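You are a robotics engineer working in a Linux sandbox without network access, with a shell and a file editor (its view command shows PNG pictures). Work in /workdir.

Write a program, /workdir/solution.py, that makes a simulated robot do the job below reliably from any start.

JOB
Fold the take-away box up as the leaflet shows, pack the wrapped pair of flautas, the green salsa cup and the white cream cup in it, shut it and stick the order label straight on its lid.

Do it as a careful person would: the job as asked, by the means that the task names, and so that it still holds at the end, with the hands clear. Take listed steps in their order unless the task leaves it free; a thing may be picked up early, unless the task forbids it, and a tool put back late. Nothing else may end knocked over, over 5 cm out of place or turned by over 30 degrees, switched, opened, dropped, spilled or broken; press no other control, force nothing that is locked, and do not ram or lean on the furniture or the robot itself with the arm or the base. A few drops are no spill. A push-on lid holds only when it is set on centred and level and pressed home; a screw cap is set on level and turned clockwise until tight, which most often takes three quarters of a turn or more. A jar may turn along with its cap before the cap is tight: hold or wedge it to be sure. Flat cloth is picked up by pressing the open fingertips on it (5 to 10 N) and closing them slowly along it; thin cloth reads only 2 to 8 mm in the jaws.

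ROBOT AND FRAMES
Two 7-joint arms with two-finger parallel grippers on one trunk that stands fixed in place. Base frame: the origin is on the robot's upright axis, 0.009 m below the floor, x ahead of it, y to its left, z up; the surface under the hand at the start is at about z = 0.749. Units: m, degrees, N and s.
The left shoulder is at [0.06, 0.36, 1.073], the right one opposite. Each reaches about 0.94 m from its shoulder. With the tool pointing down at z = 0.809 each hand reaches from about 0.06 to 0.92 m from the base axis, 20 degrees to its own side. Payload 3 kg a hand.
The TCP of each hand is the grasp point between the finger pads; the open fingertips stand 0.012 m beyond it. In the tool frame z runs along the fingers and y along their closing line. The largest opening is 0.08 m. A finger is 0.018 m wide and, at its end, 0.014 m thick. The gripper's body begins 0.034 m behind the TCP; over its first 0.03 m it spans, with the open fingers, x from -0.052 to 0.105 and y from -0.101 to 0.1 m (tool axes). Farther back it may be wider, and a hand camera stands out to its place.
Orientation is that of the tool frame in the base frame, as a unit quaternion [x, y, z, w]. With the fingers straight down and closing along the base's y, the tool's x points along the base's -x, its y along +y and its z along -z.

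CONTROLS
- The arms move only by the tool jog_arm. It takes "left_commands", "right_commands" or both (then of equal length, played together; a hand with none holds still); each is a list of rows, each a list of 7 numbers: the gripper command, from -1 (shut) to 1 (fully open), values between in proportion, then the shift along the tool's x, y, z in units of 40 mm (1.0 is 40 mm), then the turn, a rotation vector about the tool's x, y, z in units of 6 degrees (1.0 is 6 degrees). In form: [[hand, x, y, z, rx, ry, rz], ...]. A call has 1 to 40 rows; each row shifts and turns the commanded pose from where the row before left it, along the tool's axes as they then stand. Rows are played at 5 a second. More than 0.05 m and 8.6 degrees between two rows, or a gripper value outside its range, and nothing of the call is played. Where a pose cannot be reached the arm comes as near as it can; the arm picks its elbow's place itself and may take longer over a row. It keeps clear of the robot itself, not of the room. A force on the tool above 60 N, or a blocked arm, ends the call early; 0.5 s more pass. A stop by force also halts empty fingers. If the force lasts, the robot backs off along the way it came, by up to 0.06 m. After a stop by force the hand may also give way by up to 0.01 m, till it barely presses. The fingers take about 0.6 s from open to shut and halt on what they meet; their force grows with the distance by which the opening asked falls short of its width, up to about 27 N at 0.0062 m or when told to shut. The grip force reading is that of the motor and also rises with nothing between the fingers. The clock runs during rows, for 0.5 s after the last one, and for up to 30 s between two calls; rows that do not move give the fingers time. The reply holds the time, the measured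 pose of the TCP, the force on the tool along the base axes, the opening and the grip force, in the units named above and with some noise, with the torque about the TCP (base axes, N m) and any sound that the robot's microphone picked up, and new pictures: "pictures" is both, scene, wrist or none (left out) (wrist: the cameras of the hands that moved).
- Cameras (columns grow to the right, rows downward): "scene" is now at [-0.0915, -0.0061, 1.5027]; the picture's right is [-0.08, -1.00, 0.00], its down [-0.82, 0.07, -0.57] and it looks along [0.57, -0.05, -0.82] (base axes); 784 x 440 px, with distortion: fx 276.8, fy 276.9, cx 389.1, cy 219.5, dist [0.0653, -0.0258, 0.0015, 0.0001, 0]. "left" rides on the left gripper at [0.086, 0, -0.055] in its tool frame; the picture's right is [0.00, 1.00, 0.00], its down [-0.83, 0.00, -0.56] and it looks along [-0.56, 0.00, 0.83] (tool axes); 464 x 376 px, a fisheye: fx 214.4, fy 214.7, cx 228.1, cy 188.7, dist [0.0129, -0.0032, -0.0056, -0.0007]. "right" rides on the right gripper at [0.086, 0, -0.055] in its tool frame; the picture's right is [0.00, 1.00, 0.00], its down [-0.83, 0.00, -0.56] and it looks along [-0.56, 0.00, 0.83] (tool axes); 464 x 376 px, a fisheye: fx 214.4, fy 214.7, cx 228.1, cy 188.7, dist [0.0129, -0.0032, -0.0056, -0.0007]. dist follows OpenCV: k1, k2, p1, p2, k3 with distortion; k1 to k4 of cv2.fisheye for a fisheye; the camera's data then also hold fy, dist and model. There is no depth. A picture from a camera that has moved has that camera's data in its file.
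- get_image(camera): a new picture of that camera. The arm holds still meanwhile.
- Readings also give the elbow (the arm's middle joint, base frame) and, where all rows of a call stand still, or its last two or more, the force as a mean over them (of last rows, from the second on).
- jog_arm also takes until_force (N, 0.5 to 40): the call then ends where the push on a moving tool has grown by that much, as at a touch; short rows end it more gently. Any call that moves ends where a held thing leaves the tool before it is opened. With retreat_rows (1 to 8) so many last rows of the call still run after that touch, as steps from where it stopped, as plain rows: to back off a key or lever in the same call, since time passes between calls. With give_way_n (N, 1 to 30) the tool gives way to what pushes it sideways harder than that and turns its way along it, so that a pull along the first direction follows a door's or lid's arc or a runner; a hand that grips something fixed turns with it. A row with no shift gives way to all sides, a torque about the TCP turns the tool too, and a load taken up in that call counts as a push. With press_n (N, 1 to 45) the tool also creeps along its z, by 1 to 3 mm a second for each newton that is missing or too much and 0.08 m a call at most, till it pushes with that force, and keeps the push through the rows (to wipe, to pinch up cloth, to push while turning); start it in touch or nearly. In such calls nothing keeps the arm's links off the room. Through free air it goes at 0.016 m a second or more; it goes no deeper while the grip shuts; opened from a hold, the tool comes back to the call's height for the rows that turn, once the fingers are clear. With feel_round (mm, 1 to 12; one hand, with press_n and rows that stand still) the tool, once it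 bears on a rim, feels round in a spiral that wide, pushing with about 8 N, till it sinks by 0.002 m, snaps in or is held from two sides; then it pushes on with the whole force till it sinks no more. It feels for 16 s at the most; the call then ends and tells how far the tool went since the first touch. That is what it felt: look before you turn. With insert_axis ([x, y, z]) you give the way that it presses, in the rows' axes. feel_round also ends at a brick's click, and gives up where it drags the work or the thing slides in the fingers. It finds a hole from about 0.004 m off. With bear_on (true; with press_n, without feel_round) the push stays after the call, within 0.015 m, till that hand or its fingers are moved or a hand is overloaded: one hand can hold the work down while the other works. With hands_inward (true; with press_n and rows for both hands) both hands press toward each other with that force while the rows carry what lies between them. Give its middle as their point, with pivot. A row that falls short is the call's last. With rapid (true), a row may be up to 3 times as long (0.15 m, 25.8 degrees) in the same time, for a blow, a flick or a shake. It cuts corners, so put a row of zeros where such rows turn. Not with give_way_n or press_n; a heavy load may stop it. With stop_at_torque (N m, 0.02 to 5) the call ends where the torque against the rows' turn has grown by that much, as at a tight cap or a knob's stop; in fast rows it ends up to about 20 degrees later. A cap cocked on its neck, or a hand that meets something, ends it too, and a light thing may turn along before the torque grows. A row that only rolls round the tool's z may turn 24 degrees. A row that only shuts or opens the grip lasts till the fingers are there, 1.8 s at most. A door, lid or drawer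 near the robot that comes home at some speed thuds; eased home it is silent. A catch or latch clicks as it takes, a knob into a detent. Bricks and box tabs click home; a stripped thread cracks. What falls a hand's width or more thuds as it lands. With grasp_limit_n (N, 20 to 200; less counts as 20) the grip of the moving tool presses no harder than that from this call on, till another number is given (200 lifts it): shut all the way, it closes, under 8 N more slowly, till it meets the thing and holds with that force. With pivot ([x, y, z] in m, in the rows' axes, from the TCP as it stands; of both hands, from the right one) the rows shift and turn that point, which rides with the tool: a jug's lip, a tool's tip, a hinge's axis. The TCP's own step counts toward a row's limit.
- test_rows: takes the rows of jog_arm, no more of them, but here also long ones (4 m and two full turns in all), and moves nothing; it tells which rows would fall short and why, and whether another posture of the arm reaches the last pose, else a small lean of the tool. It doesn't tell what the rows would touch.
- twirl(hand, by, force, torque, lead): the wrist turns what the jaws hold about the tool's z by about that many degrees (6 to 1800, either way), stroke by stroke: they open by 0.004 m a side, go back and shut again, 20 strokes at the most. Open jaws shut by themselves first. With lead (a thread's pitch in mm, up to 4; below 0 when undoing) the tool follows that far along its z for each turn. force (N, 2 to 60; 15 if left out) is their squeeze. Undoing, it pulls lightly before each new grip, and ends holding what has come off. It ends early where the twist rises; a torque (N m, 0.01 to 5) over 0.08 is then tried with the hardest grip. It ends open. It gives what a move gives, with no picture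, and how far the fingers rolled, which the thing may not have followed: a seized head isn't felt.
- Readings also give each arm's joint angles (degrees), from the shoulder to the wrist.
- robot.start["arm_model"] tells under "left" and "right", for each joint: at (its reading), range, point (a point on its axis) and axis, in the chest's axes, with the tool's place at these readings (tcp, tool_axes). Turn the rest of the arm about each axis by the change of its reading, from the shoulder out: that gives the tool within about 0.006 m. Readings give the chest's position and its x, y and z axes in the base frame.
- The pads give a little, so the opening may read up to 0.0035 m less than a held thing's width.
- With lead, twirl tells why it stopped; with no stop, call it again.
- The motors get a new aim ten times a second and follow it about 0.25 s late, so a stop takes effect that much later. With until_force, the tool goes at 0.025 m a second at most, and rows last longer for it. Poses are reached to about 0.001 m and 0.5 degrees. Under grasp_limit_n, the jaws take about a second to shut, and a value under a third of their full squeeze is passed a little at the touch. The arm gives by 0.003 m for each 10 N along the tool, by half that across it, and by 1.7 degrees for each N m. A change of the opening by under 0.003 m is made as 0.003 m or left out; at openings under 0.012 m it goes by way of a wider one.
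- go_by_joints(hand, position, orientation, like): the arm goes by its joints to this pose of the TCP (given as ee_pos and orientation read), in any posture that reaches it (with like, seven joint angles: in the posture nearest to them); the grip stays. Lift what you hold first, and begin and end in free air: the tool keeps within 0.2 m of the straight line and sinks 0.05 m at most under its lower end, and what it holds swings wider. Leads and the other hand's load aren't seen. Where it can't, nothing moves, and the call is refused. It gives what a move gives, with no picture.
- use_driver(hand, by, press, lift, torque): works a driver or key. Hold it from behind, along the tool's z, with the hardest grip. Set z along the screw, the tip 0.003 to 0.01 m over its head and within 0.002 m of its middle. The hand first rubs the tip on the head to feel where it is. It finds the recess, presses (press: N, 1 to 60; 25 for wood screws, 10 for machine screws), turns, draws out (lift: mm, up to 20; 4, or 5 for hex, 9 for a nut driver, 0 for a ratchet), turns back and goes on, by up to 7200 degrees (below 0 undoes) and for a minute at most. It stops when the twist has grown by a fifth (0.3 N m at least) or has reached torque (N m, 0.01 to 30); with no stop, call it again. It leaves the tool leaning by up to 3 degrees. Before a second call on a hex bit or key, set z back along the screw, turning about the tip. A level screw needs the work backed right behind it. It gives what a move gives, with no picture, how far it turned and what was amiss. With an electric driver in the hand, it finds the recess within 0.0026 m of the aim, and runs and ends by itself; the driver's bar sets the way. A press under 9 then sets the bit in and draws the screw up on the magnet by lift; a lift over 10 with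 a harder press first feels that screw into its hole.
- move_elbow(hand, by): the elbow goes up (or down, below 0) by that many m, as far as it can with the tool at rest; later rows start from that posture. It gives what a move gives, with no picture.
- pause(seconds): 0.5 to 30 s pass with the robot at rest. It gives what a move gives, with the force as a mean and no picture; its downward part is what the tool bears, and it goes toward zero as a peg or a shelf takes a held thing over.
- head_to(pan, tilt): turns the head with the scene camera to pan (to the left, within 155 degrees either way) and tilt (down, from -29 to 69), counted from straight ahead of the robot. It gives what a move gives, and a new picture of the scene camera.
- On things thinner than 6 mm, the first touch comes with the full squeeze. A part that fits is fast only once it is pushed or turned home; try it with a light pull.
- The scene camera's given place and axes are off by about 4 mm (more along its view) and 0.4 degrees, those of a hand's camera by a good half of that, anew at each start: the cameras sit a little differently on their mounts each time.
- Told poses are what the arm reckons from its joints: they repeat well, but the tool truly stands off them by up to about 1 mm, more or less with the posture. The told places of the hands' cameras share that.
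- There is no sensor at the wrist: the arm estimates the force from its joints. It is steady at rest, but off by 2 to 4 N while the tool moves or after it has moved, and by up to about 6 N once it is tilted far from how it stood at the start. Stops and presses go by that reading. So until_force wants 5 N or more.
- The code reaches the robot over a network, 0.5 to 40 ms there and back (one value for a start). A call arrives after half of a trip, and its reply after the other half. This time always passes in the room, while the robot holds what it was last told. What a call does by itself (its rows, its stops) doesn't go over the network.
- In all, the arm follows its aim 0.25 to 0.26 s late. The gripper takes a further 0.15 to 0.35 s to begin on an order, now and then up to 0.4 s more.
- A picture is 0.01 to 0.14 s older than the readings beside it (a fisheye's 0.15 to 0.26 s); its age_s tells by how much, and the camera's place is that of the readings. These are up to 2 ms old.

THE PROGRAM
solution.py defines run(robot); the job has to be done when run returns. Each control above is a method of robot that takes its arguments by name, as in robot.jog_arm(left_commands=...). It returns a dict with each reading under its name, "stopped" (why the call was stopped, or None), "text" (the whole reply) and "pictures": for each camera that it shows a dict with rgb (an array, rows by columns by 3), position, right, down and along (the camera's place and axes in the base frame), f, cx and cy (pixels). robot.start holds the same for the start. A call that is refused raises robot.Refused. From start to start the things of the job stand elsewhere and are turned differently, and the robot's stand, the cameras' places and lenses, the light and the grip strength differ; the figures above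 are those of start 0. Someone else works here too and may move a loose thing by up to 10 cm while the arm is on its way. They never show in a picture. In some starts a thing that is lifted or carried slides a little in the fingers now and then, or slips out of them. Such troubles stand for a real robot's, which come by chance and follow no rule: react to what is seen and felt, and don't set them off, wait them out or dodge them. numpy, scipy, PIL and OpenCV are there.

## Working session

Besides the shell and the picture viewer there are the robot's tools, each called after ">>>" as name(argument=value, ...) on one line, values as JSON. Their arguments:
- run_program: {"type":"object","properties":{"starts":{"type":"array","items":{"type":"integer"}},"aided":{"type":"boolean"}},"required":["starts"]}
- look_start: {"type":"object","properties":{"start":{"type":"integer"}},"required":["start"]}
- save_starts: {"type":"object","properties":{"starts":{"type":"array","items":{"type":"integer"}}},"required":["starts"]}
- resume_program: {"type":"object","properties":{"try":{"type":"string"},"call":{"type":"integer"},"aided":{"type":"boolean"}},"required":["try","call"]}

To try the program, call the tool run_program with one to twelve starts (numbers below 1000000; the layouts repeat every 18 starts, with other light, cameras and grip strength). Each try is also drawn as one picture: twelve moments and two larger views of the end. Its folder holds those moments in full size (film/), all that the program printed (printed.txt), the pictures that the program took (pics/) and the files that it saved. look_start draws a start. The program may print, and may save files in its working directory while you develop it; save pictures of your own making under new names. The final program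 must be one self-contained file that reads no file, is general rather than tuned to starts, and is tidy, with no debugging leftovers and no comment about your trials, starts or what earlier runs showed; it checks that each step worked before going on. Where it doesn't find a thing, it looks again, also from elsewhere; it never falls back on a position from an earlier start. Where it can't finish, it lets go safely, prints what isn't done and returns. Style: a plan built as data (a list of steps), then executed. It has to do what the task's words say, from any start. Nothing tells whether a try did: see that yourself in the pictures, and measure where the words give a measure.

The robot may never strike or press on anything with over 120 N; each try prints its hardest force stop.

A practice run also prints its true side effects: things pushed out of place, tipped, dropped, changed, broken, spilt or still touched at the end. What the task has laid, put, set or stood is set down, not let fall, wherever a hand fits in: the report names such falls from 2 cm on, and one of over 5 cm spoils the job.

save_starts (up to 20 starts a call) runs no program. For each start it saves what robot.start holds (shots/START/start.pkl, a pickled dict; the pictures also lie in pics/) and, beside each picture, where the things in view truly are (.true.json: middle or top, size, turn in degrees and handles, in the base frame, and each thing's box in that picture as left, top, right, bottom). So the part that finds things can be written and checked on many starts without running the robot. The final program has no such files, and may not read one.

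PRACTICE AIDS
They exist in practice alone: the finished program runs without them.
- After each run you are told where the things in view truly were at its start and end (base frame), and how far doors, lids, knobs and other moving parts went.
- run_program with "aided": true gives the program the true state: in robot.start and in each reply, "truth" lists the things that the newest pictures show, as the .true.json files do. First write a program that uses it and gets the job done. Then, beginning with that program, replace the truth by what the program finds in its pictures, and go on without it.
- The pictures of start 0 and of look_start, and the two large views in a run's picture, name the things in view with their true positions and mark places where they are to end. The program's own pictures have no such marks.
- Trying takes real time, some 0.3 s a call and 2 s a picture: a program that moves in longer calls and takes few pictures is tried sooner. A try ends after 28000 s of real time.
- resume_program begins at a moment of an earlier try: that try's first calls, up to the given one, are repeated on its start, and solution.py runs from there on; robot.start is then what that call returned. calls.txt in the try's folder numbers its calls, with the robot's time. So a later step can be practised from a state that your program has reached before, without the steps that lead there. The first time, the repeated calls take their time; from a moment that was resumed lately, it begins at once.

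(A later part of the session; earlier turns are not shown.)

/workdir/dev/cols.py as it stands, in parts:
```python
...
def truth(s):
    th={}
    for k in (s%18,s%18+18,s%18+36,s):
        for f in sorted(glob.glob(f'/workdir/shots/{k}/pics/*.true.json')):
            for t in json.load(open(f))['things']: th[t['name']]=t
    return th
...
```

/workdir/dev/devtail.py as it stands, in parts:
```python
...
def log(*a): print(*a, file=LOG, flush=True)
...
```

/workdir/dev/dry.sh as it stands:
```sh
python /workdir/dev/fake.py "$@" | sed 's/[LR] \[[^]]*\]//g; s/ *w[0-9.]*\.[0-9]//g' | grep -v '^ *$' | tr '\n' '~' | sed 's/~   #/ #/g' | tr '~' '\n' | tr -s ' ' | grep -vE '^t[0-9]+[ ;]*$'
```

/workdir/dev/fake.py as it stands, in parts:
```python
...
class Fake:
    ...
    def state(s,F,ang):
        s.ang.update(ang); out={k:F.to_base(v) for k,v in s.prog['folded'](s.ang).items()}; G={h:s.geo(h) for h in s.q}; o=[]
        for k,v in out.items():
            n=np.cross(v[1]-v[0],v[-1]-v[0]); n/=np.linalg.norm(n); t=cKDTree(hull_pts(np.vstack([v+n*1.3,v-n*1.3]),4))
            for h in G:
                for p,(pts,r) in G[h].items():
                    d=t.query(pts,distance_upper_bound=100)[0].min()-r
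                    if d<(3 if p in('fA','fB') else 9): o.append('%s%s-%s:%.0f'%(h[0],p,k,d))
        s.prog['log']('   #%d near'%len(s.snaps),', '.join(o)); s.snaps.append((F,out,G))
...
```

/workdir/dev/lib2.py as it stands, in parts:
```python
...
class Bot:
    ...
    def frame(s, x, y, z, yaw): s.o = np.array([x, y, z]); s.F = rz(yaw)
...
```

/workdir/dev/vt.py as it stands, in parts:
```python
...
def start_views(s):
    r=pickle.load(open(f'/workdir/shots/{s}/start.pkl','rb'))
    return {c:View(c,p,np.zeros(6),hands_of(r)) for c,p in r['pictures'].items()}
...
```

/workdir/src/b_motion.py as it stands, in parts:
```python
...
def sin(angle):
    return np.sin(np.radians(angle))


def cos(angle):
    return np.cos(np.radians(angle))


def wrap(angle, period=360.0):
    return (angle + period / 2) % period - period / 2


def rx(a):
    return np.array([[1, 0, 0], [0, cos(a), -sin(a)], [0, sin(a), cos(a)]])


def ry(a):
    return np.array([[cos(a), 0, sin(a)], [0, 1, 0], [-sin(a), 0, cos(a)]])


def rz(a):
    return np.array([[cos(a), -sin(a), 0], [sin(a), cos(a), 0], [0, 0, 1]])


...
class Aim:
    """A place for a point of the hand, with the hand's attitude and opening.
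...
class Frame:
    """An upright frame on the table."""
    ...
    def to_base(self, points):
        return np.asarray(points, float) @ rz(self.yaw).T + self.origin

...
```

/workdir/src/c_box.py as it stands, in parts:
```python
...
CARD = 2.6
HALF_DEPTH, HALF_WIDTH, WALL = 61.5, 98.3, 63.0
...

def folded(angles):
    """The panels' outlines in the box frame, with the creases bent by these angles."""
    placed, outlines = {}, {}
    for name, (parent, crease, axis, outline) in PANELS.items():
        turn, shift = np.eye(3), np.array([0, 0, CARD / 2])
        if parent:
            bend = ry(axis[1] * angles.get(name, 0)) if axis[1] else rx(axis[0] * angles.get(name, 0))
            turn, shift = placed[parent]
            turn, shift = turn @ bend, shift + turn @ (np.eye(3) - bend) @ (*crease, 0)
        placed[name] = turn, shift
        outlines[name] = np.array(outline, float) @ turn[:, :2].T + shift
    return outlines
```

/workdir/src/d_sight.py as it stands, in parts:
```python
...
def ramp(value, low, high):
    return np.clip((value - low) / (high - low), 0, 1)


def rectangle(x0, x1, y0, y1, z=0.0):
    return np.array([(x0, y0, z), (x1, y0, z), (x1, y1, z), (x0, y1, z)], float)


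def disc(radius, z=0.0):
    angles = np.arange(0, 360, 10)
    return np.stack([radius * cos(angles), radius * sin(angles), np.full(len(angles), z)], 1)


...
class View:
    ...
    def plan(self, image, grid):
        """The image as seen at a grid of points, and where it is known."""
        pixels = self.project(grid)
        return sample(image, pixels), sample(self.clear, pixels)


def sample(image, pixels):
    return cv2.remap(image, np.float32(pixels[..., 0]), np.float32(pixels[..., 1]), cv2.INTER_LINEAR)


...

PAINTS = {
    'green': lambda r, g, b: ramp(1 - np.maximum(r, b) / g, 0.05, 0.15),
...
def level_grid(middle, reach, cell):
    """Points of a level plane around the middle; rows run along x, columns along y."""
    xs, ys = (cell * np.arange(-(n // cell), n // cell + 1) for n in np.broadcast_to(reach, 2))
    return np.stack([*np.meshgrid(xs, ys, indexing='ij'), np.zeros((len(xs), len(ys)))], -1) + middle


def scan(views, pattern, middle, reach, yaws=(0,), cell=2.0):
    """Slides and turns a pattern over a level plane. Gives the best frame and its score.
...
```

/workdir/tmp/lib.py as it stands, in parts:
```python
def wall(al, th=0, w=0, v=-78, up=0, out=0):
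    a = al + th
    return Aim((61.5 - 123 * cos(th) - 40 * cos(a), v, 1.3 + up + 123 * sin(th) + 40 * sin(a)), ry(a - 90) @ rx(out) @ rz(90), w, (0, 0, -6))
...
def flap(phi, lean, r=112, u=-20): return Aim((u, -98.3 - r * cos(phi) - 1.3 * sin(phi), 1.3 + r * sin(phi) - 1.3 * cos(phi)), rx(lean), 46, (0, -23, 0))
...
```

View /workdir/tmp/m.png

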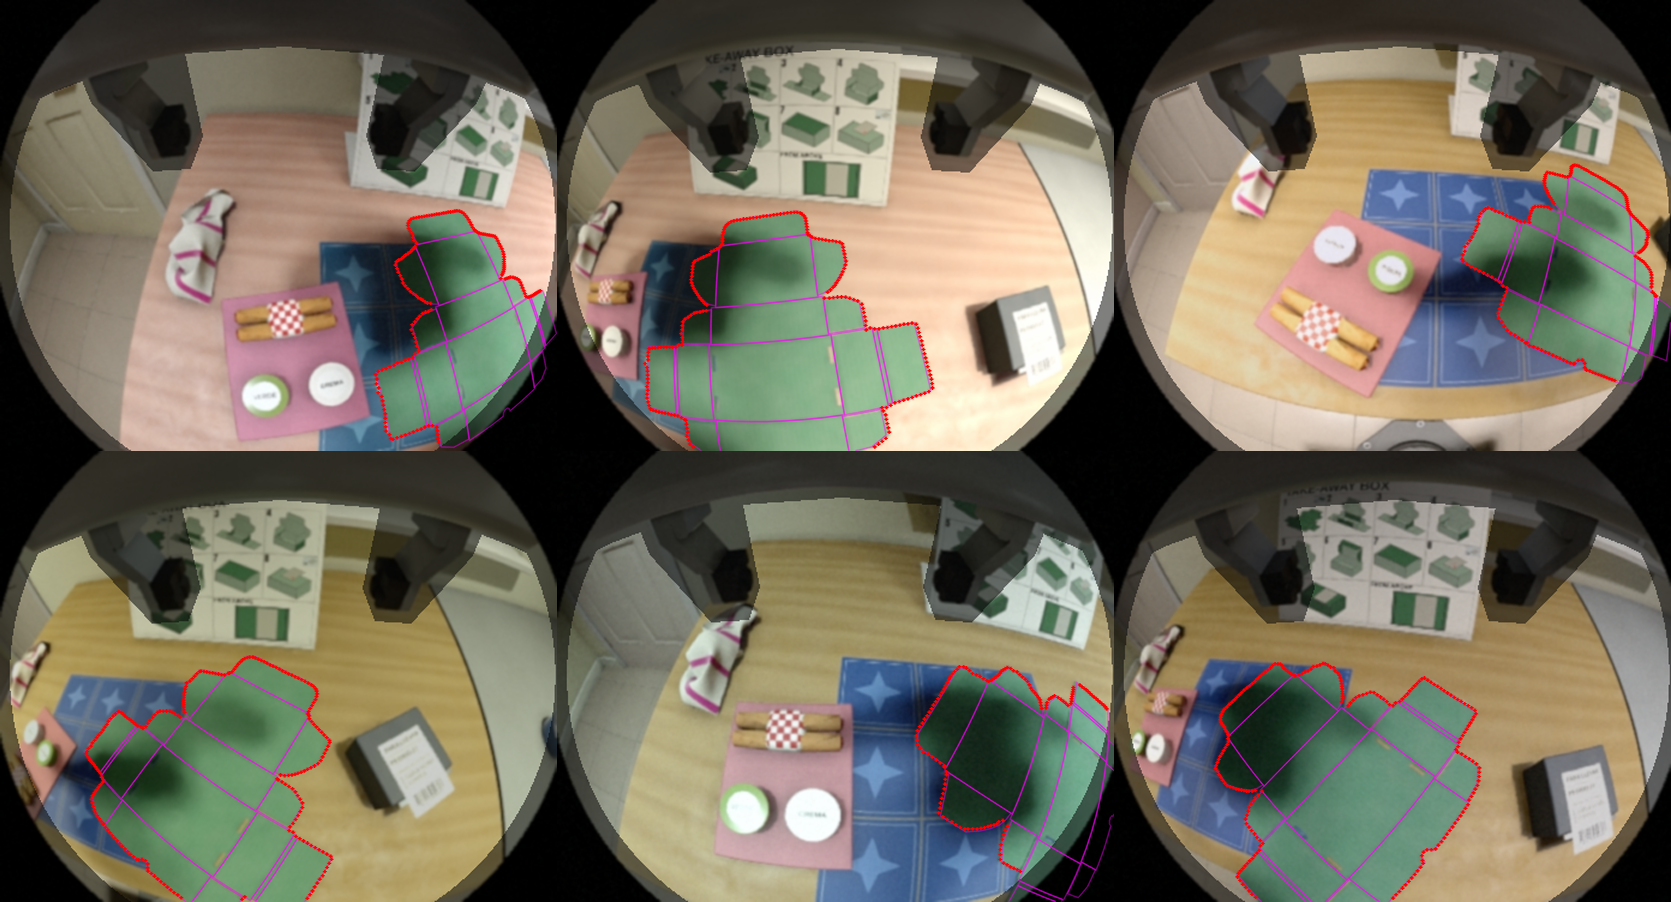

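```bash
cd /workdir && cat > src/e_find.py <<'E'


# ---------------------------------------------------------------- finding the things

BOARD, FOOD_HEIGHT, FEEDER_HEIGHT = 8.0, 25.0, 75.0
FLAUTAS, SALSA, CREAM = 'flautas', 'salsa cup', 'cream cup'
LABEL = rectangle(-57, 57, -38, 38)
FEEDER = rectangle(-34, 85, -60, 60)
FLAUTA_ENDS = [rectangle(-64, -32, -24, 24), rectangle(32, 64, -24, 24)]
PATTERNS = {
    'label': [('grey', [LABEL, FEEDER, FEEDER - (0, 0, FEEDER_HEIGHT)], 30, 0.5), ('light', [LABEL], 14, 1.0)],
    'board': [('pink', [rectangle(-86, 86, -101, 101)], 20, 1.0)],
    FLAUTAS: [('orange', FLAUTA_ENDS, 9, 0.6), ('checked', [rectangle(-25, 25, -25, 25, 8)], 14, 0.5)],
    SALSA: [('lime', [disc(27)], 9, 0.7), ('lime', [disc(17)], 0, -0.4), ('white', [disc(18)], 8, 0.3),
            ('pale', [disc(27)], 9, 0.3)],
    CREAM: [('white', [disc(27)], 9, 1.0), ('lime', [disc(27)], 0, -1.5)],
}


def box_faces(frame, angles):
    return [frame.to_base(face) for skin in (-CARD / 2, CARD / 2) for face in folded(angles, skin)]


def find_table_edge(view, height):
    """A frame on the table's near edge, with x into the table."""
    grid = level_grid((310, -50, height), (180, 330), 3.0)
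    bright = np.log(view.plan(view.rgb[..., 0], grid)[0] + 30)
    steps, across = bright[4:] - bright[:-4], grid[0, :, 1] - grid[0, :, 1].mean()
    best = (None, 0.15)
    for yaw in np.arange(-15, 15.1, 0.5):
        rows = np.arange(len(steps))[:, None] - across * np.tan(np.radians(yaw)) / 3
        scores = np.percentile(sample(steps, np.stack([np.indices(rows.shape)[1], rows], -1)), 35, axis=1)
        if scores.max() > best[1]:
            best = Frame(*grid[scores.argmax() + 2].mean(0), yaw), scores.max()
    return best[0]
E
python - <<'E'
import re
s=open('/workdir/src/c_box.py').read()
s=s.replace('''def folded(angles):
    """The panels' outlines in the box frame, with the creases bent by these angles."""
    placed, outlines = {}, {}''','''def folded(angles, skin=0.0):
    """The panels' outlines in the box frame, so far off the card's middle, with the creases bent by these angles."""
    placed, outlines = {}, []''').replace("outlines[name] = np.array(outline, float) @ turn[:, :2].T + shift","outlines.append(np.array(outline, float) @ turn[:, :2].T + shift + skin * turn[:, 2])")
open('/workdir/src/c_box.py','w').write(s)
s=open('/workdir/src/d_sight.py').read()
s=s.replace("""    'grey':""","""    'pale': lambda r, g, b: ramp(g / np.maximum(r, b), 0.8, 0.95) * ramp(r, 60, 130),
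    'checked': lambda r, g, b: ramp(roughness(g / r), 0.04, 0.1) * ramp(cv2.blur(r / np.maximum(g, b), (9, 9)), 1.05, 1.15),
    'grey':""").replace('''PAINTS = {''','''def roughness(image):
    return cv2.blur(np.abs(image - cv2.GaussianBlur(image, (0, 0), 4)), (9, 9))


PAINTS = {''')
open('/workdir/src/d_sight.py','w').write(s)
s=open('/workdir/dev/fake.py').read()
s=s.replace("for k,v in s.prog['folded'](s.ang).items()","for k,v in zip(s.prog['PANELS'],s.prog['folded'](s.ang))")
open('/workdir/dev/fake.py','w').write(s)
E
cat > tmp/v2.py <<'E'
exec(open('/workdir/dev/vt.py').read())
EX=[217,335,330,250,308,247,229,349,293,324,350,330,402,356,332,310,302,359]
for s in range(0,54):
    V=start_views(s); th=truth(s); z=1000*th['take-away box']['foot_top_z'][0]
    e=find_table_edge(V['scene'],z); o='%2d edge %4.0f %4.1f'%(s,e.to_base((0,-50,0))[0]-EX[s%18],e.yaw)
    def err(F,sc,n,per=180,dy=0):
        if n not in th: return ' | ? %.2f'%sc
        t=th[n]; return ' | %3.0f %3.0f %.2f'%(np.linalg.norm(F.origin[:2]-1000*np.array(t['centre'][:2])),wrap(F.yaw-t['yaw']-dy,per),sc)
    o+=err(*scan([V['scene']],PATTERNS['label'],(480,-430,z+75),(220,280),range(-60,61,6),4.),'order label',360,90)
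    o+=err(*scan([V['scene']],PATTERNS['board'],(500,330,z+8),(260,280),range(-90,90,6),5.),'pink prep board',90)
    o+=err(*scan([V['left']],PATTERNS[FLAUTAS],(500,330,z+23),(260,280),range(-90,90,6),3.),'wrapped pair of flautas')
    o+=err(*scan([V['left']],PATTERNS[SALSA],(500,330,z+33),(260,280),(0,),2.),'green salsa cup',1)
    o+=err(*scan([V['left']],PATTERNS[CREAM],(500,330,z+33),(260,280),(0,),2.),'white cream cup',1)
    print(o)
E
python tmp/v2.py
```

```text
 0 edge    1 -2.5 |   6   1 0.43 |  23   3 0.54 |   2   3 0.71 |   3   0 0.65 |   4   0 0.81
 1 edge    9 -2.5 |   5   2 0.67 |   1   1 0.58 |   2   1 0.71 |   2   0 0.70 |   2   0 0.90
 2 edge   -1 -5.5 |   9  20 0.57 |  25   2 0.50 |   7  -4 0.59 |   6   0 0.81 |   7   0 0.84
 3 edge    6  6.5 |  13  -1 0.63 |  10  -1 0.63 | 271  23 0.27 |   3   0 0.69 |   1   0 0.82
 4 edge   -5 -4.5 |   7  -1 0.76 |   7  -2 0.55 |   1  -2 0.68 |   1   0 0.77 |   2   0 0.70
 5 edge   -6  3.0 |   8  -1 0.78 |  13  -2 0.57 | 246 -86 0.29 |  90   0 0.28 |   2   0 0.81
 6 edge    3 -4.0 |  20  -3 0.75 |  13   1 0.48 |   3   1 0.50 |   2   0 0.59 |   3   0 0.83
 7 edge   27 -6.5 |   6   1 0.88 |   3  -2 0.58 |   3   4 0.64 |   0   0 0.67 |   1   0 0.80
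 8 edge   -2 -5.0 |   5  -3 0.78 |  11   1 0.49 |   3   1 0.70 |   1   0 0.50 |   1   0 0.84
 9 edge    0  2.5 |  18  -1 0.78 |   5   1 0.48 |   2   1 0.72 |   4   0 0.84 |   3   0 0.89
10 edge    2 -0.5 |   9   0 0.81 |   2   4 0.55 |   4  -2 0.60 |   4   0 0.41 |   2   0 0.88
11 edge   -1  1.5 |  10  -2 0.71 |   3   4 0.56 |   2  -2 0.63 |   3   0 0.56 |   3   0 0.91
12 edge   -2  4.0 |   7   0 0.78 |   7   2 0.56 |   4   2 0.65 |   2   0 0.77 |   3   0 0.74
13 edge   -0  1.0 |   7  -3 0.65 |   3  -2 0.43 |   7  -2 0.65 |   3   0 0.70 |   2   0 0.85
14 edge    6  4.5 |   8  -3 0.72 |   3   0 0.43 |   4   0 0.69 |   3   0 0.59 |   2   0 0.87
15 edge   34 -6.0 |   4   0 0.73 |  12  -1 0.44 |   2  -1 0.72 |   1   0 0.77 |   2   0 0.84
16 edge    1 -1.0 |  21 -78 0.30 |  11   0 0.49 |   1   0 0.33 | 364   0 0.23 |   2   0 0.74
17 edge   -0  1.0 |   9   0 0.73 |  11  -1 0.53 |   7  -1 0.68 |   3   0 0.71 |   3   0 0.92
18 edge    4 -2.5 |   9   1 0.74 |  23   3 0.51 |   5   3 0.69 |   7   0 0.34 |   1   0 0.61
19 edge    8 -3.0 |   7   2 0.84 |   6   1 0.58 |   6   1 0.67 |   4   0 0.72 |   5   0 0.90
20 edge    7 -3.5 |   2   2 0.61 |  26   2 0.49 |   2  -4 0.75 |   2   0 0.89 |   1   0 0.89
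21 edge   17  6.0 |   6  -1 0.66 |   5  -1 0.57 | 337 -19 0.27 |   2   0 0.62 |   1   0 0.78
22 edge   -8 -4.5 |   7  -1 0.72 |   6  -2 0.57 |   2  -2 0.62 |   2   0 0.54 |   1   0 0.88
23 edge   -0  3.0 |   4  -1 0.64 |   6  -2 0.60 |   3  -2 0.57 |   3   0 0.56 |   3   0 0.82
24 edge    6 -4.0 |   5  -3 0.62 |   8   1 0.40 |   2   1 0.67 |  77   0 0.25 |   1   0 0.77
25 edge   31 -6.0 |  10   1 0.91 |   7  -2 0.62 |   4   4 0.52 |  90   0 0.30 |   1   0 0.82
26 edge   -2 -5.0 |   3  -3 0.78 |  14   1 0.54 |   5   1 0.66 |   3   0 0.57 |   2   0 0.74
27 edge   -3  2.5 |  15  -1 0.77 |  13   1 0.49 |   1   1 0.71 |   3   0 0.86 |   2   0 0.82
28 edge   -7 -0.5 |   8   0 0.85 |   9   4 0.51 |   3  -2 0.66 |   5   0 0.63 |   4   0 0.75
29 edge    3  2.0 |   7  -2 0.48 |  14   4 0.48 |   6  -2 0.65 |   3   0 0.73 |   2   0 0.88
30 edge  -11  3.5 |   9   0 0.75 |  13  -4 0.49 |   3   2 0.41 |   4   0 0.48 |   2   0 0.65
31 edge   -6  1.0 |   1  -3 0.79 |  13  -2 0.47 |   3  -2 0.48 |   2   0 0.68 |   2   0 0.62
32 edge    6  5.0 |  13   3 0.61 |   7   0 0.53 |   2   0 0.75 |  78   0 0.24 |   4   0 0.72
33 edge   30 -6.5 |   9   0 0.79 |   9  -1 0.56 |   4  -1 0.72 |   4   0 0.77 |   5   0 0.90
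34 edge    1 -1.5 |   4   0 0.73 |   4   0 0.47 |   1   0 0.49 |  82   0 0.26 |   1   0 0.83
35 edge   -3  1.0 |  12   0 0.82 |   8  -1 0.55 |   3  -1 0.68 |   2   0 0.83 |   1   0 0.88
36 edge    7 -2.5 |  18   1 0.71 |  18   3 0.51 |   6   3 0.63 |   2   0 0.63 |   1   0 0.79
37 edge   -1 -3.0 |  15   2 0.80 |  11   1 0.55 |   6   1 0.60 |   4   0 0.71 |   2   0 0.88
38 edge   -5 -4.0 |  10   2 0.72 |  22   2 0.47 |   8   2 0.52 |   3   0 0.86 |   5   0 0.88
39 edge   21  6.5 |  22  -1 0.69 |   7  -1 0.59 | 338  83 0.20 |   2   0 0.65 |   1   0 0.82
40 edge  -10 -4.0 |   4  -1 0.72 |   9  -2 0.58 |   4  -2 0.67 |   1   0 0.81 |   2   0 0.69
41 edge   -3  3.0 |   4  -1 0.77 |   2  -2 0.60 | 250 -80 0.28 |  90   0 0.27 |   1   0 0.72
42 edge    9 -4.0 |  11  -3 0.81 |  14   1 0.53 |   2   1 0.68 |  11   0 0.37 |   1   0 0.78
43 edge   18 -7.0 |   9   1 0.78 |  17  -2 0.55 |   9  -2 0.70 |   4   0 0.69 |   5   0 0.81
44 edge   -5 -5.0 |   1  -3 0.79 |  11   1 0.49 |   3  -5 0.52 |   3   0 0.44 |   2   0 0.53
45 edge   -9  2.0 |   2  -1 0.77 |   7   1 0.54 |   3   1 0.70 |   1   0 0.81 |   0   0 0.84
46 edge   -4 -0.5 |   6   0 0.77 |   9   4 0.52 |   4  -2 0.64 |   3   0 0.62 |   4   0 0.63
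47 edge   -1  1.5 |   2  -2 0.74 |   7   4 0.57 |   4  -2 0.69 |   3   0 0.63 |   2   0 0.91
48 edge   -2  3.0 |   3   0 0.73 |   6   2 0.44 |   0   2 0.59 |   1   0 0.70 |   2   0 0.83
49 edge   -7  3.0 |  14  -3 0.74 |  14  -2 0.54 |   5  -2 0.64 |   4   0 0.62 |   1   0 0.86
50 edge   -3  5.0 |   8   3 0.77 |  12   0 0.53 |   4   0 0.64 |   2   0 0.67 |   2   0 0.84
51 edge   45 -6.5 |  13   0 0.68 |   7   5 0.44 |   4  -1 0.74 |   1   0 0.80 |   2   0 0.89
52 edge   10 -1.5 |   6   0 0.50 |   8   0 0.40 |   3   0 0.64 |   4   0 0.73 |   2   0 0.87
53 edge    6  1.0 |   8   0 0.70 |   7  -1 0.51 |   7  -1 0.63 |   3   0 0.76 |   3   0 0.91
```

```bash
cd /workdir && cat > tmp/v3.py <<'E'
exec(open('/workdir/dev/vt.py').read())
from scipy.spatial import cKDTree
EX=[217,335,330,250,308,247,229,349,293,324,350,330,402,356,332,310,302,359]
EY=[-2.7,-2.3,-2.9,6.3,-4.4,3.5,-4.3,-5.7,-5.1,2.4,-.4,1.4,3.5,.6,4.8,-5.4,-.7,1]
dense=lambda P:np.vstack([np.linspace(a,b,25) for a,b in zip(P,np.roll(P,-1,0))])
flat=np.vstack([dense(p) for p in folded({})])
for s in range(18):
    th=truth(s); V=start_views(s); b=th['take-away box']; z=1000*b['foot_top_z'][0]; F0=Frame(*1000*np.array(b['centre'][:2]),z,wrap(b['yaw']+90,180))
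    t=th['pink prep board']; B=Frame(*1000*np.array(t['centre']),t['yaw']).to_base(dense(rectangle(-1,1,-1,1)*500*np.array(t['size'])))
    t=th['order label']; Fd=Frame(*1000*np.array(t['centre']),t['yaw']+90).to_base(dense(FEEDER))
    E=Frame(EX[s]+8,-100,z,EY[s]); yl,yr=B[:,1].min(),Fd[:,1].max()
    y=np.clip(-40,min(yr+310,(yl+yr)/2+20),max(yl-270,(yl+yr)/2+20))
    F1=Frame(*E.to_base((124.5-25,y+100-100*sin(EY[s]),0)),EY[s])
    d=lambda O,F:cKDTree(O[:,:2]).query(F.to_base(flat)[:,:2])[0].min()
    path=[Frame(*(F0.origin+k*(F1.origin-F0.origin)),F0.yaw+k*(F1.yaw-F0.yaw)) for k in np.linspace(0,1,11)]
    W=Frame(np.clip(450,F1.origin[0]+5,F1.origin[0]+95),y,z,0)
    food=np.vstack([Frame(*1000*np.array(th[k]['centre']),th[k]['yaw']).to_base(rectangle(-1,1,-1,1)*500*np.array(th[k]['size'])) for k in ('wrapped pair of flautas','green salsa cup','white cream cup')])
    lf=[t for k,t in th.items() if 'leaflet' in k]
    print(s,'corr %.0f %.0f w%.0f'%(yl,yr,yl-yr),'y0 %.0f'%F0.origin[1],'edge pose',F1.origin[:2],'work',W.origin[:2],'board %.0f/%.0f/%.0f'%(d(B,F0),min(d(B,F) for F in path),d(B,W)),'feeder %.0f/%.0f/%.0f'%(d(Fd,F0),min(d(Fd,F) for F in path),d(Fd,W)),'food %.0f'%(food[:,1].min()-y),(lf[0]['centre'],lf[0]['size'],lf[0]['yaw']) if lf else '')
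E
python tmp/v3.py
```

```text
0 corr 165 -403 w568 y0 -82 edge pose [324.7 -98.7] work [419.7 -98.7] board 24/24/41 feeder 97/84/77 food 289 ([0.822, -0.069, 0.881], [0.42, 0.193, 0.265], -96.0)
1 corr 80 -501 w581 y0 -256 edge pose [ 439.  -190.1] work [ 450.  -190.2] board 111/45/44 feeder 49/42/83 food 293 
2 corr 3 -502 w505 y0 -249 edge pose [ 431.1 -228.9] work [ 450.  -229.1] board 31/31/30 feeder 30/30/70 food 265 
3 corr 235 -344 w579 y0 -4 edge pose [350.9 -35.1] work [445.9 -34.7] board 9/9/42 feeder 131/131/87 food 294 
4 corr 280 -311 w590 y0 -15 edge pose [423.4  -0.8] work [450.   -0.5] board 61/52/53 feeder 67/67/84 food 303 ([0.891, -0.002, 0.877], [0.42, 0.193, 0.265], -90.0)
5 corr 110 -452 w563 y0 -104 edge pose [ 357.8 -150.9] work [ 450. -151.] board 7/5/40 feeder 118/89/74 food 296 ([0.874, -0.152, 0.877], [0.42, 0.193, 0.265], -81.0)
6 corr 252 -359 w611 y0 -119 edge pose [341.3 -40.2] work [436.3 -40. ] board 132/73/65 feeder 85/58/93 food 324 ([0.855, -0.06, 0.864], [0.42, 0.193, 0.265], -82.0)
7 corr 112 -493 w605 y0 -103 edge pose [ 451.2 -157.8] work [ 456.2 -158.1] board 53/24/43 feeder 176/108/108 food 306 
8 corr 204 -403 w607 y0 -156 edge pose [403.9 -66. ] work [450.  -65.8] board 85/46/45 feeder 72/56/109 food 286 ([0.877, -0.166, 0.882], [0.42, 0.193, 0.265], -100.0)
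9 corr 244 -333 w576 y0 13 edge pose [428.4 -24.6] work [450.  -24.6] board 17/17/41 feeder 144/94/89 food 291 ([0.896, -0.093, 0.88], [0.42, 0.193, 0.265], -101.0)
10 corr 163 -405 w569 y0 -110 edge pose [ 457.5 -101. ] work [ 462.5 -101. ] board 53/44/44 feeder 98/69/77 food 280 
11 corr 267 -382 w649 y0 10 edge pose [436.1 -40. ] work [450. -40.] board 78/50/82 feeder 137/131/126 food 327 
12 corr 255 -306 w560 y0 -30 edge pose [503.9  -5.7] work [508.9  -5.5] board 99/33/33 feeder 78/77/91 food 283 
13 corr 347 -278 w625 y0 114 edge pose [462.1  32. ] work [467.1  32. ] board 60/43/88 feeder 140/102/100 food 351 
14 corr 217 -321 w538 y0 -2 edge pose [434.2 -32.4] work [450.  -32.2] board 10/10/27 feeder 113/101/97 food 270 
15 corr 109 -425 w534 y0 -171 edge pose [ 414.3 -138.1] work [ 450.  -138.3] board 64/62/48 feeder 42/32/59 food 272 
16 corr 148 -474 w621 y0 -102 edge pose [ 409.2 -122.4] work [ 450.  -122.4] board 32/32/45 feeder 142/126/124 food 302 
17 corr 96 -473 w570 y0 -175 edge pose [ 467.7 -168.4] work [ 472.7 -168.4] board 40/40/54 feeder 66/66/82 food 293 
```

```bash
cd /workdir && head -5 runs/049*/log.txt | cut -c1-200; grep -n "t154\|t161\|t182" runs/049*/log.txt | cut -c1-250; grep -n "setup(" runs/049*/solution.py runs/045*/solution.py | tail -8; grep -n "t119\|t120\|t124" runs/045*/log.txt | cut -c1-200; grep "t236" -A1 runs/052*/log.txt | cut -c1-200
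```

```text
t124 R [-20. -91.  29.] d[ 0.5 -5.7 -5.7] e0.2 w30.4 F[-0.9  0.6  0.6] 
t126 R [-20. -91.  29.] d[-0.2 -1.7 -5.1] e0.3 w9.2 F[-2.5  9.5  0.8] 
t128 L [-61.5  72.   42.3] d[ 0.1  0.4 -0.2] e0.3 w50.4 F[1.2 1.  0. ] 
t129 L [-61.5  95.9 108.1] d[ 0.5  0.5 -0.8] e0.3 w50.4 F[ 1.3 -0.3 -0.2] 
      box [ 1. -2.  1.] y0 t0 BW=88 FW=90 RBE=90 RFE=90 RIW=100 ROW=90 RWT=81
19:t154 R [-20.  -98.8  30.2] d[ 0.6 -5.9 -6. ] e0.5 w9.2 F[-0.6  0.9  0.3] 
26:t161 L [ -5.  165.2  71.5] d[-1.1 -0.3 -0.3] e0.3 w9.0 F[3.6 1.1 1.6] ; R [-20. -91.  29.] d[ 1.1 -5.7 -5.6] e0.4 w9.2 F[-1.1 -2.9  1.6] 
43:t182 R [-20. -91.  29.] d[ 0.6 -5.4 -5.7] e0.3 w36.3 F[-0.6 -0.   0. ] 
runs/049_start14/solution.py:272:    def setup(s, x, y, z, yaw): s.F = Frame(x, y, z, yaw); s.T = {}; return s
runs/049_start14/solution.py:350:    B = Dev(robot).setup(450, -38, 740, 0); h = LEFT
runs/045_start14/solution.py:263:    def setup(s, x, y, z, yaw): s.F = Frame(x, y, z, yaw); s.T = {}; return s
runs/045_start14/solution.py:331:    B = Dev(robot).setup(450, -38, 740, 0); h = RIGHT
18:t119 R [ -9.  -94.5  15. ] d[1.2 0.3 5.7] e0.5 w9.7 F[-4.1  1.9 13. ] 
20:t120 R [ -9. -95.  15.] d[0.9 4.  5.6] e0.5 w9.2 F[-4.6 10.  12.8] 
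22:t124 R [  -9. -110.   15.] d[-0.3  5.2  6. ] e0.4 w30.4 F[-1.8  0.6  0.9] 
t236 R [-40. -95.  30.] d[-0.  -0.8 -0.5] e0.1 w9.2 F[-1.8 -0.9  1.5] 
t240 L [ 88. 160. 106.] d[ 0.3  1.7 -0.4] e0.2 w0.0 F[5.6 0.5 4.2] 
```

```bash
cd /workdir
cat > src/f_aims.py <<'E'


# ---------------------------------------------------------------- places for the hands
# They lie in the box frame and are written for the right hand; the left one takes them mirrored.

ASIDE = Aim((-40, -215, 170), rx(25), 80)
CAGE = Aim((133.5, -130.5, 0), rz(90))  # in the gap between the back ear and the wing
ON_BACK_WALL = Aim((95, -38, CARD), ry(38), 80, (-9, 0, 0))
LID_TOP = 65.5


def under_front_edge(rise, lean, inward=0, radius=184.5):
    """The near finger at the edge of the flat front wall, as it rises about the back crease."""
    return Aim((HALF_DEPTH - radius * cos(rise), -75, 1.3 + radius * sin(rise)),
               ry(-lean) @ rx(-inward) @ rz(90), 80, (0, 40, -10))


def round_front_wall(tilt, slope, opening=0, v=-75, out=-10):
    """The jaws round the front wall, with the floor tilted about the back crease and the wall at that slope."""
    return Aim((HALF_DEPTH - 123 * cos(tilt) - 40 * cos(slope), v, 1.3 + 123 * sin(tilt) + 40 * sin(slope)),
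               ry(slope - 90) @ rx(out) @ rz(90), opening, (0, 0, -6))


def round_side_wall(opening, u=-40, z=32, pitch=-6):
    return Aim((u, -95, z), ry(pitch), opening)


def at_ear(u, v, z, lean, opening=0, turn=0, across=0):
    """The lower edge of the fingertips, reaching in from the side."""
    return Aim((u, v, z), rz(turn) @ rx(lean) @ rz(-90), opening, (9, across, 0))


def at_side_wall(u, v, z, lean, opening=46, turn=0, roll=0):
    """The near finger's tip on the outside of the side wall."""
    return Aim((u, v, z), rz(turn) @ ry(-roll) @ rx(lean) @ rz(-90), opening, (9, -opening / 2, 0))


def astride_side(v, z, lean, opening=46, u=-9):
    """The outer finger's pad, with the jaws across the side wall."""
    return Aim((u, v, z), rx(lean), opening, (0, -opening / 2, 0))


def round_side_flap(rise, bend, opening=8, depth=35):
    """The jaws loosely round the inner wall, with the outer wall risen and the flap bent by these angles."""
    slope = rise + bend
    return astride_side(-HALF_WIDTH - WALL * cos(rise) - depth * cos(slope) - 1.3 * sin(slope),
                        1.3 + WALL * sin(rise) + depth * sin(slope) - 1.3 * cos(slope), 96 - slope, opening, -5)


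def at_wing(u, v, z=106):
    return Aim((u, v, z), rx(68) @ rz(90))


def lid_point(lid, short=0.0, tuck=0.0, along=0.0, off=1.3):
    """A point so far off the card: on the lid, short of its front crease, or along the tuck flap."""
    def way(angle):
        return np.array([-sin(angle), 0, cos(angle)])

    return (62, 0, 64.3) + (119.5 - short) * way(lid) + along * way(lid + tuck) + off * way(lid + tuck - 90)


def round_tuck(lid, tuck, opening=0):
    return Aim(lid_point(lid, 0, tuck, 38, 0), ry(-lid - tuck) @ rx(12) @ rz(90), opening)


def behind_lid(lid):
    return Aim(lid_point(lid) + (0, -20, -14), ry(5), 60, (9, 0, 0))


def on_lid(lid, short, lean, opening):
    """The far finger on the outside of the lid."""
    return Aim(lid_point(lid, short) + (0, -10, 0), ry(lean) @ rz(90), opening, (0, -opening / 2, 0))


def on_tuck(lid, tuck, along, opening, heel=0.0):
    """The near finger on the outside of the tuck flap."""
    return Aim(lid_point(lid, 0, tuck, along) + (0, -10, 0), ry(10) @ rz(90), opening, (0, opening / 2 + heel, 0))


def astride_lid_crease(lid, tuck, short, along=45):
    """One finger on the lid and one on the tuck flap, so that they set both angles."""
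    span = lid_point(lid, 0, tuck, along) - lid_point(lid, short)
    return on_lid(lid, short, np.degrees(np.arctan2(span[2], -span[0])), np.linalg.norm(span))


def upright(u, v, z, opening, yaw=0):
    return Aim((u, v, z), rz(yaw), opening)


def round_label(place, dip=0, roll=0, opening=0):
    """The jaws above and below the label's near right corner, coming from the right."""
    return Aim(place, ry(roll) @ rx(90 - dip) @ rz(0), opening)
E
python - <<'E'
exec(open('/workdir/dev/vt.py').read())
A=ry(7)@rx(-32)@ry(-90)@rx(90)@rz(-90); print(np.abs(A-ry(7)@rx(58)).max())
E
grep -n "heard" runs/045*/log.txt | head -1; grep -n "sound\|heard" dev/*.py | head
```

```text
5.551115123125783e-17
16:t118 R [ -9.  -94.5  18. ] d[1.2 0.3 2.9] e0.3 w9.7 F[-4.5  1.3  6.7] heard: click, click
```

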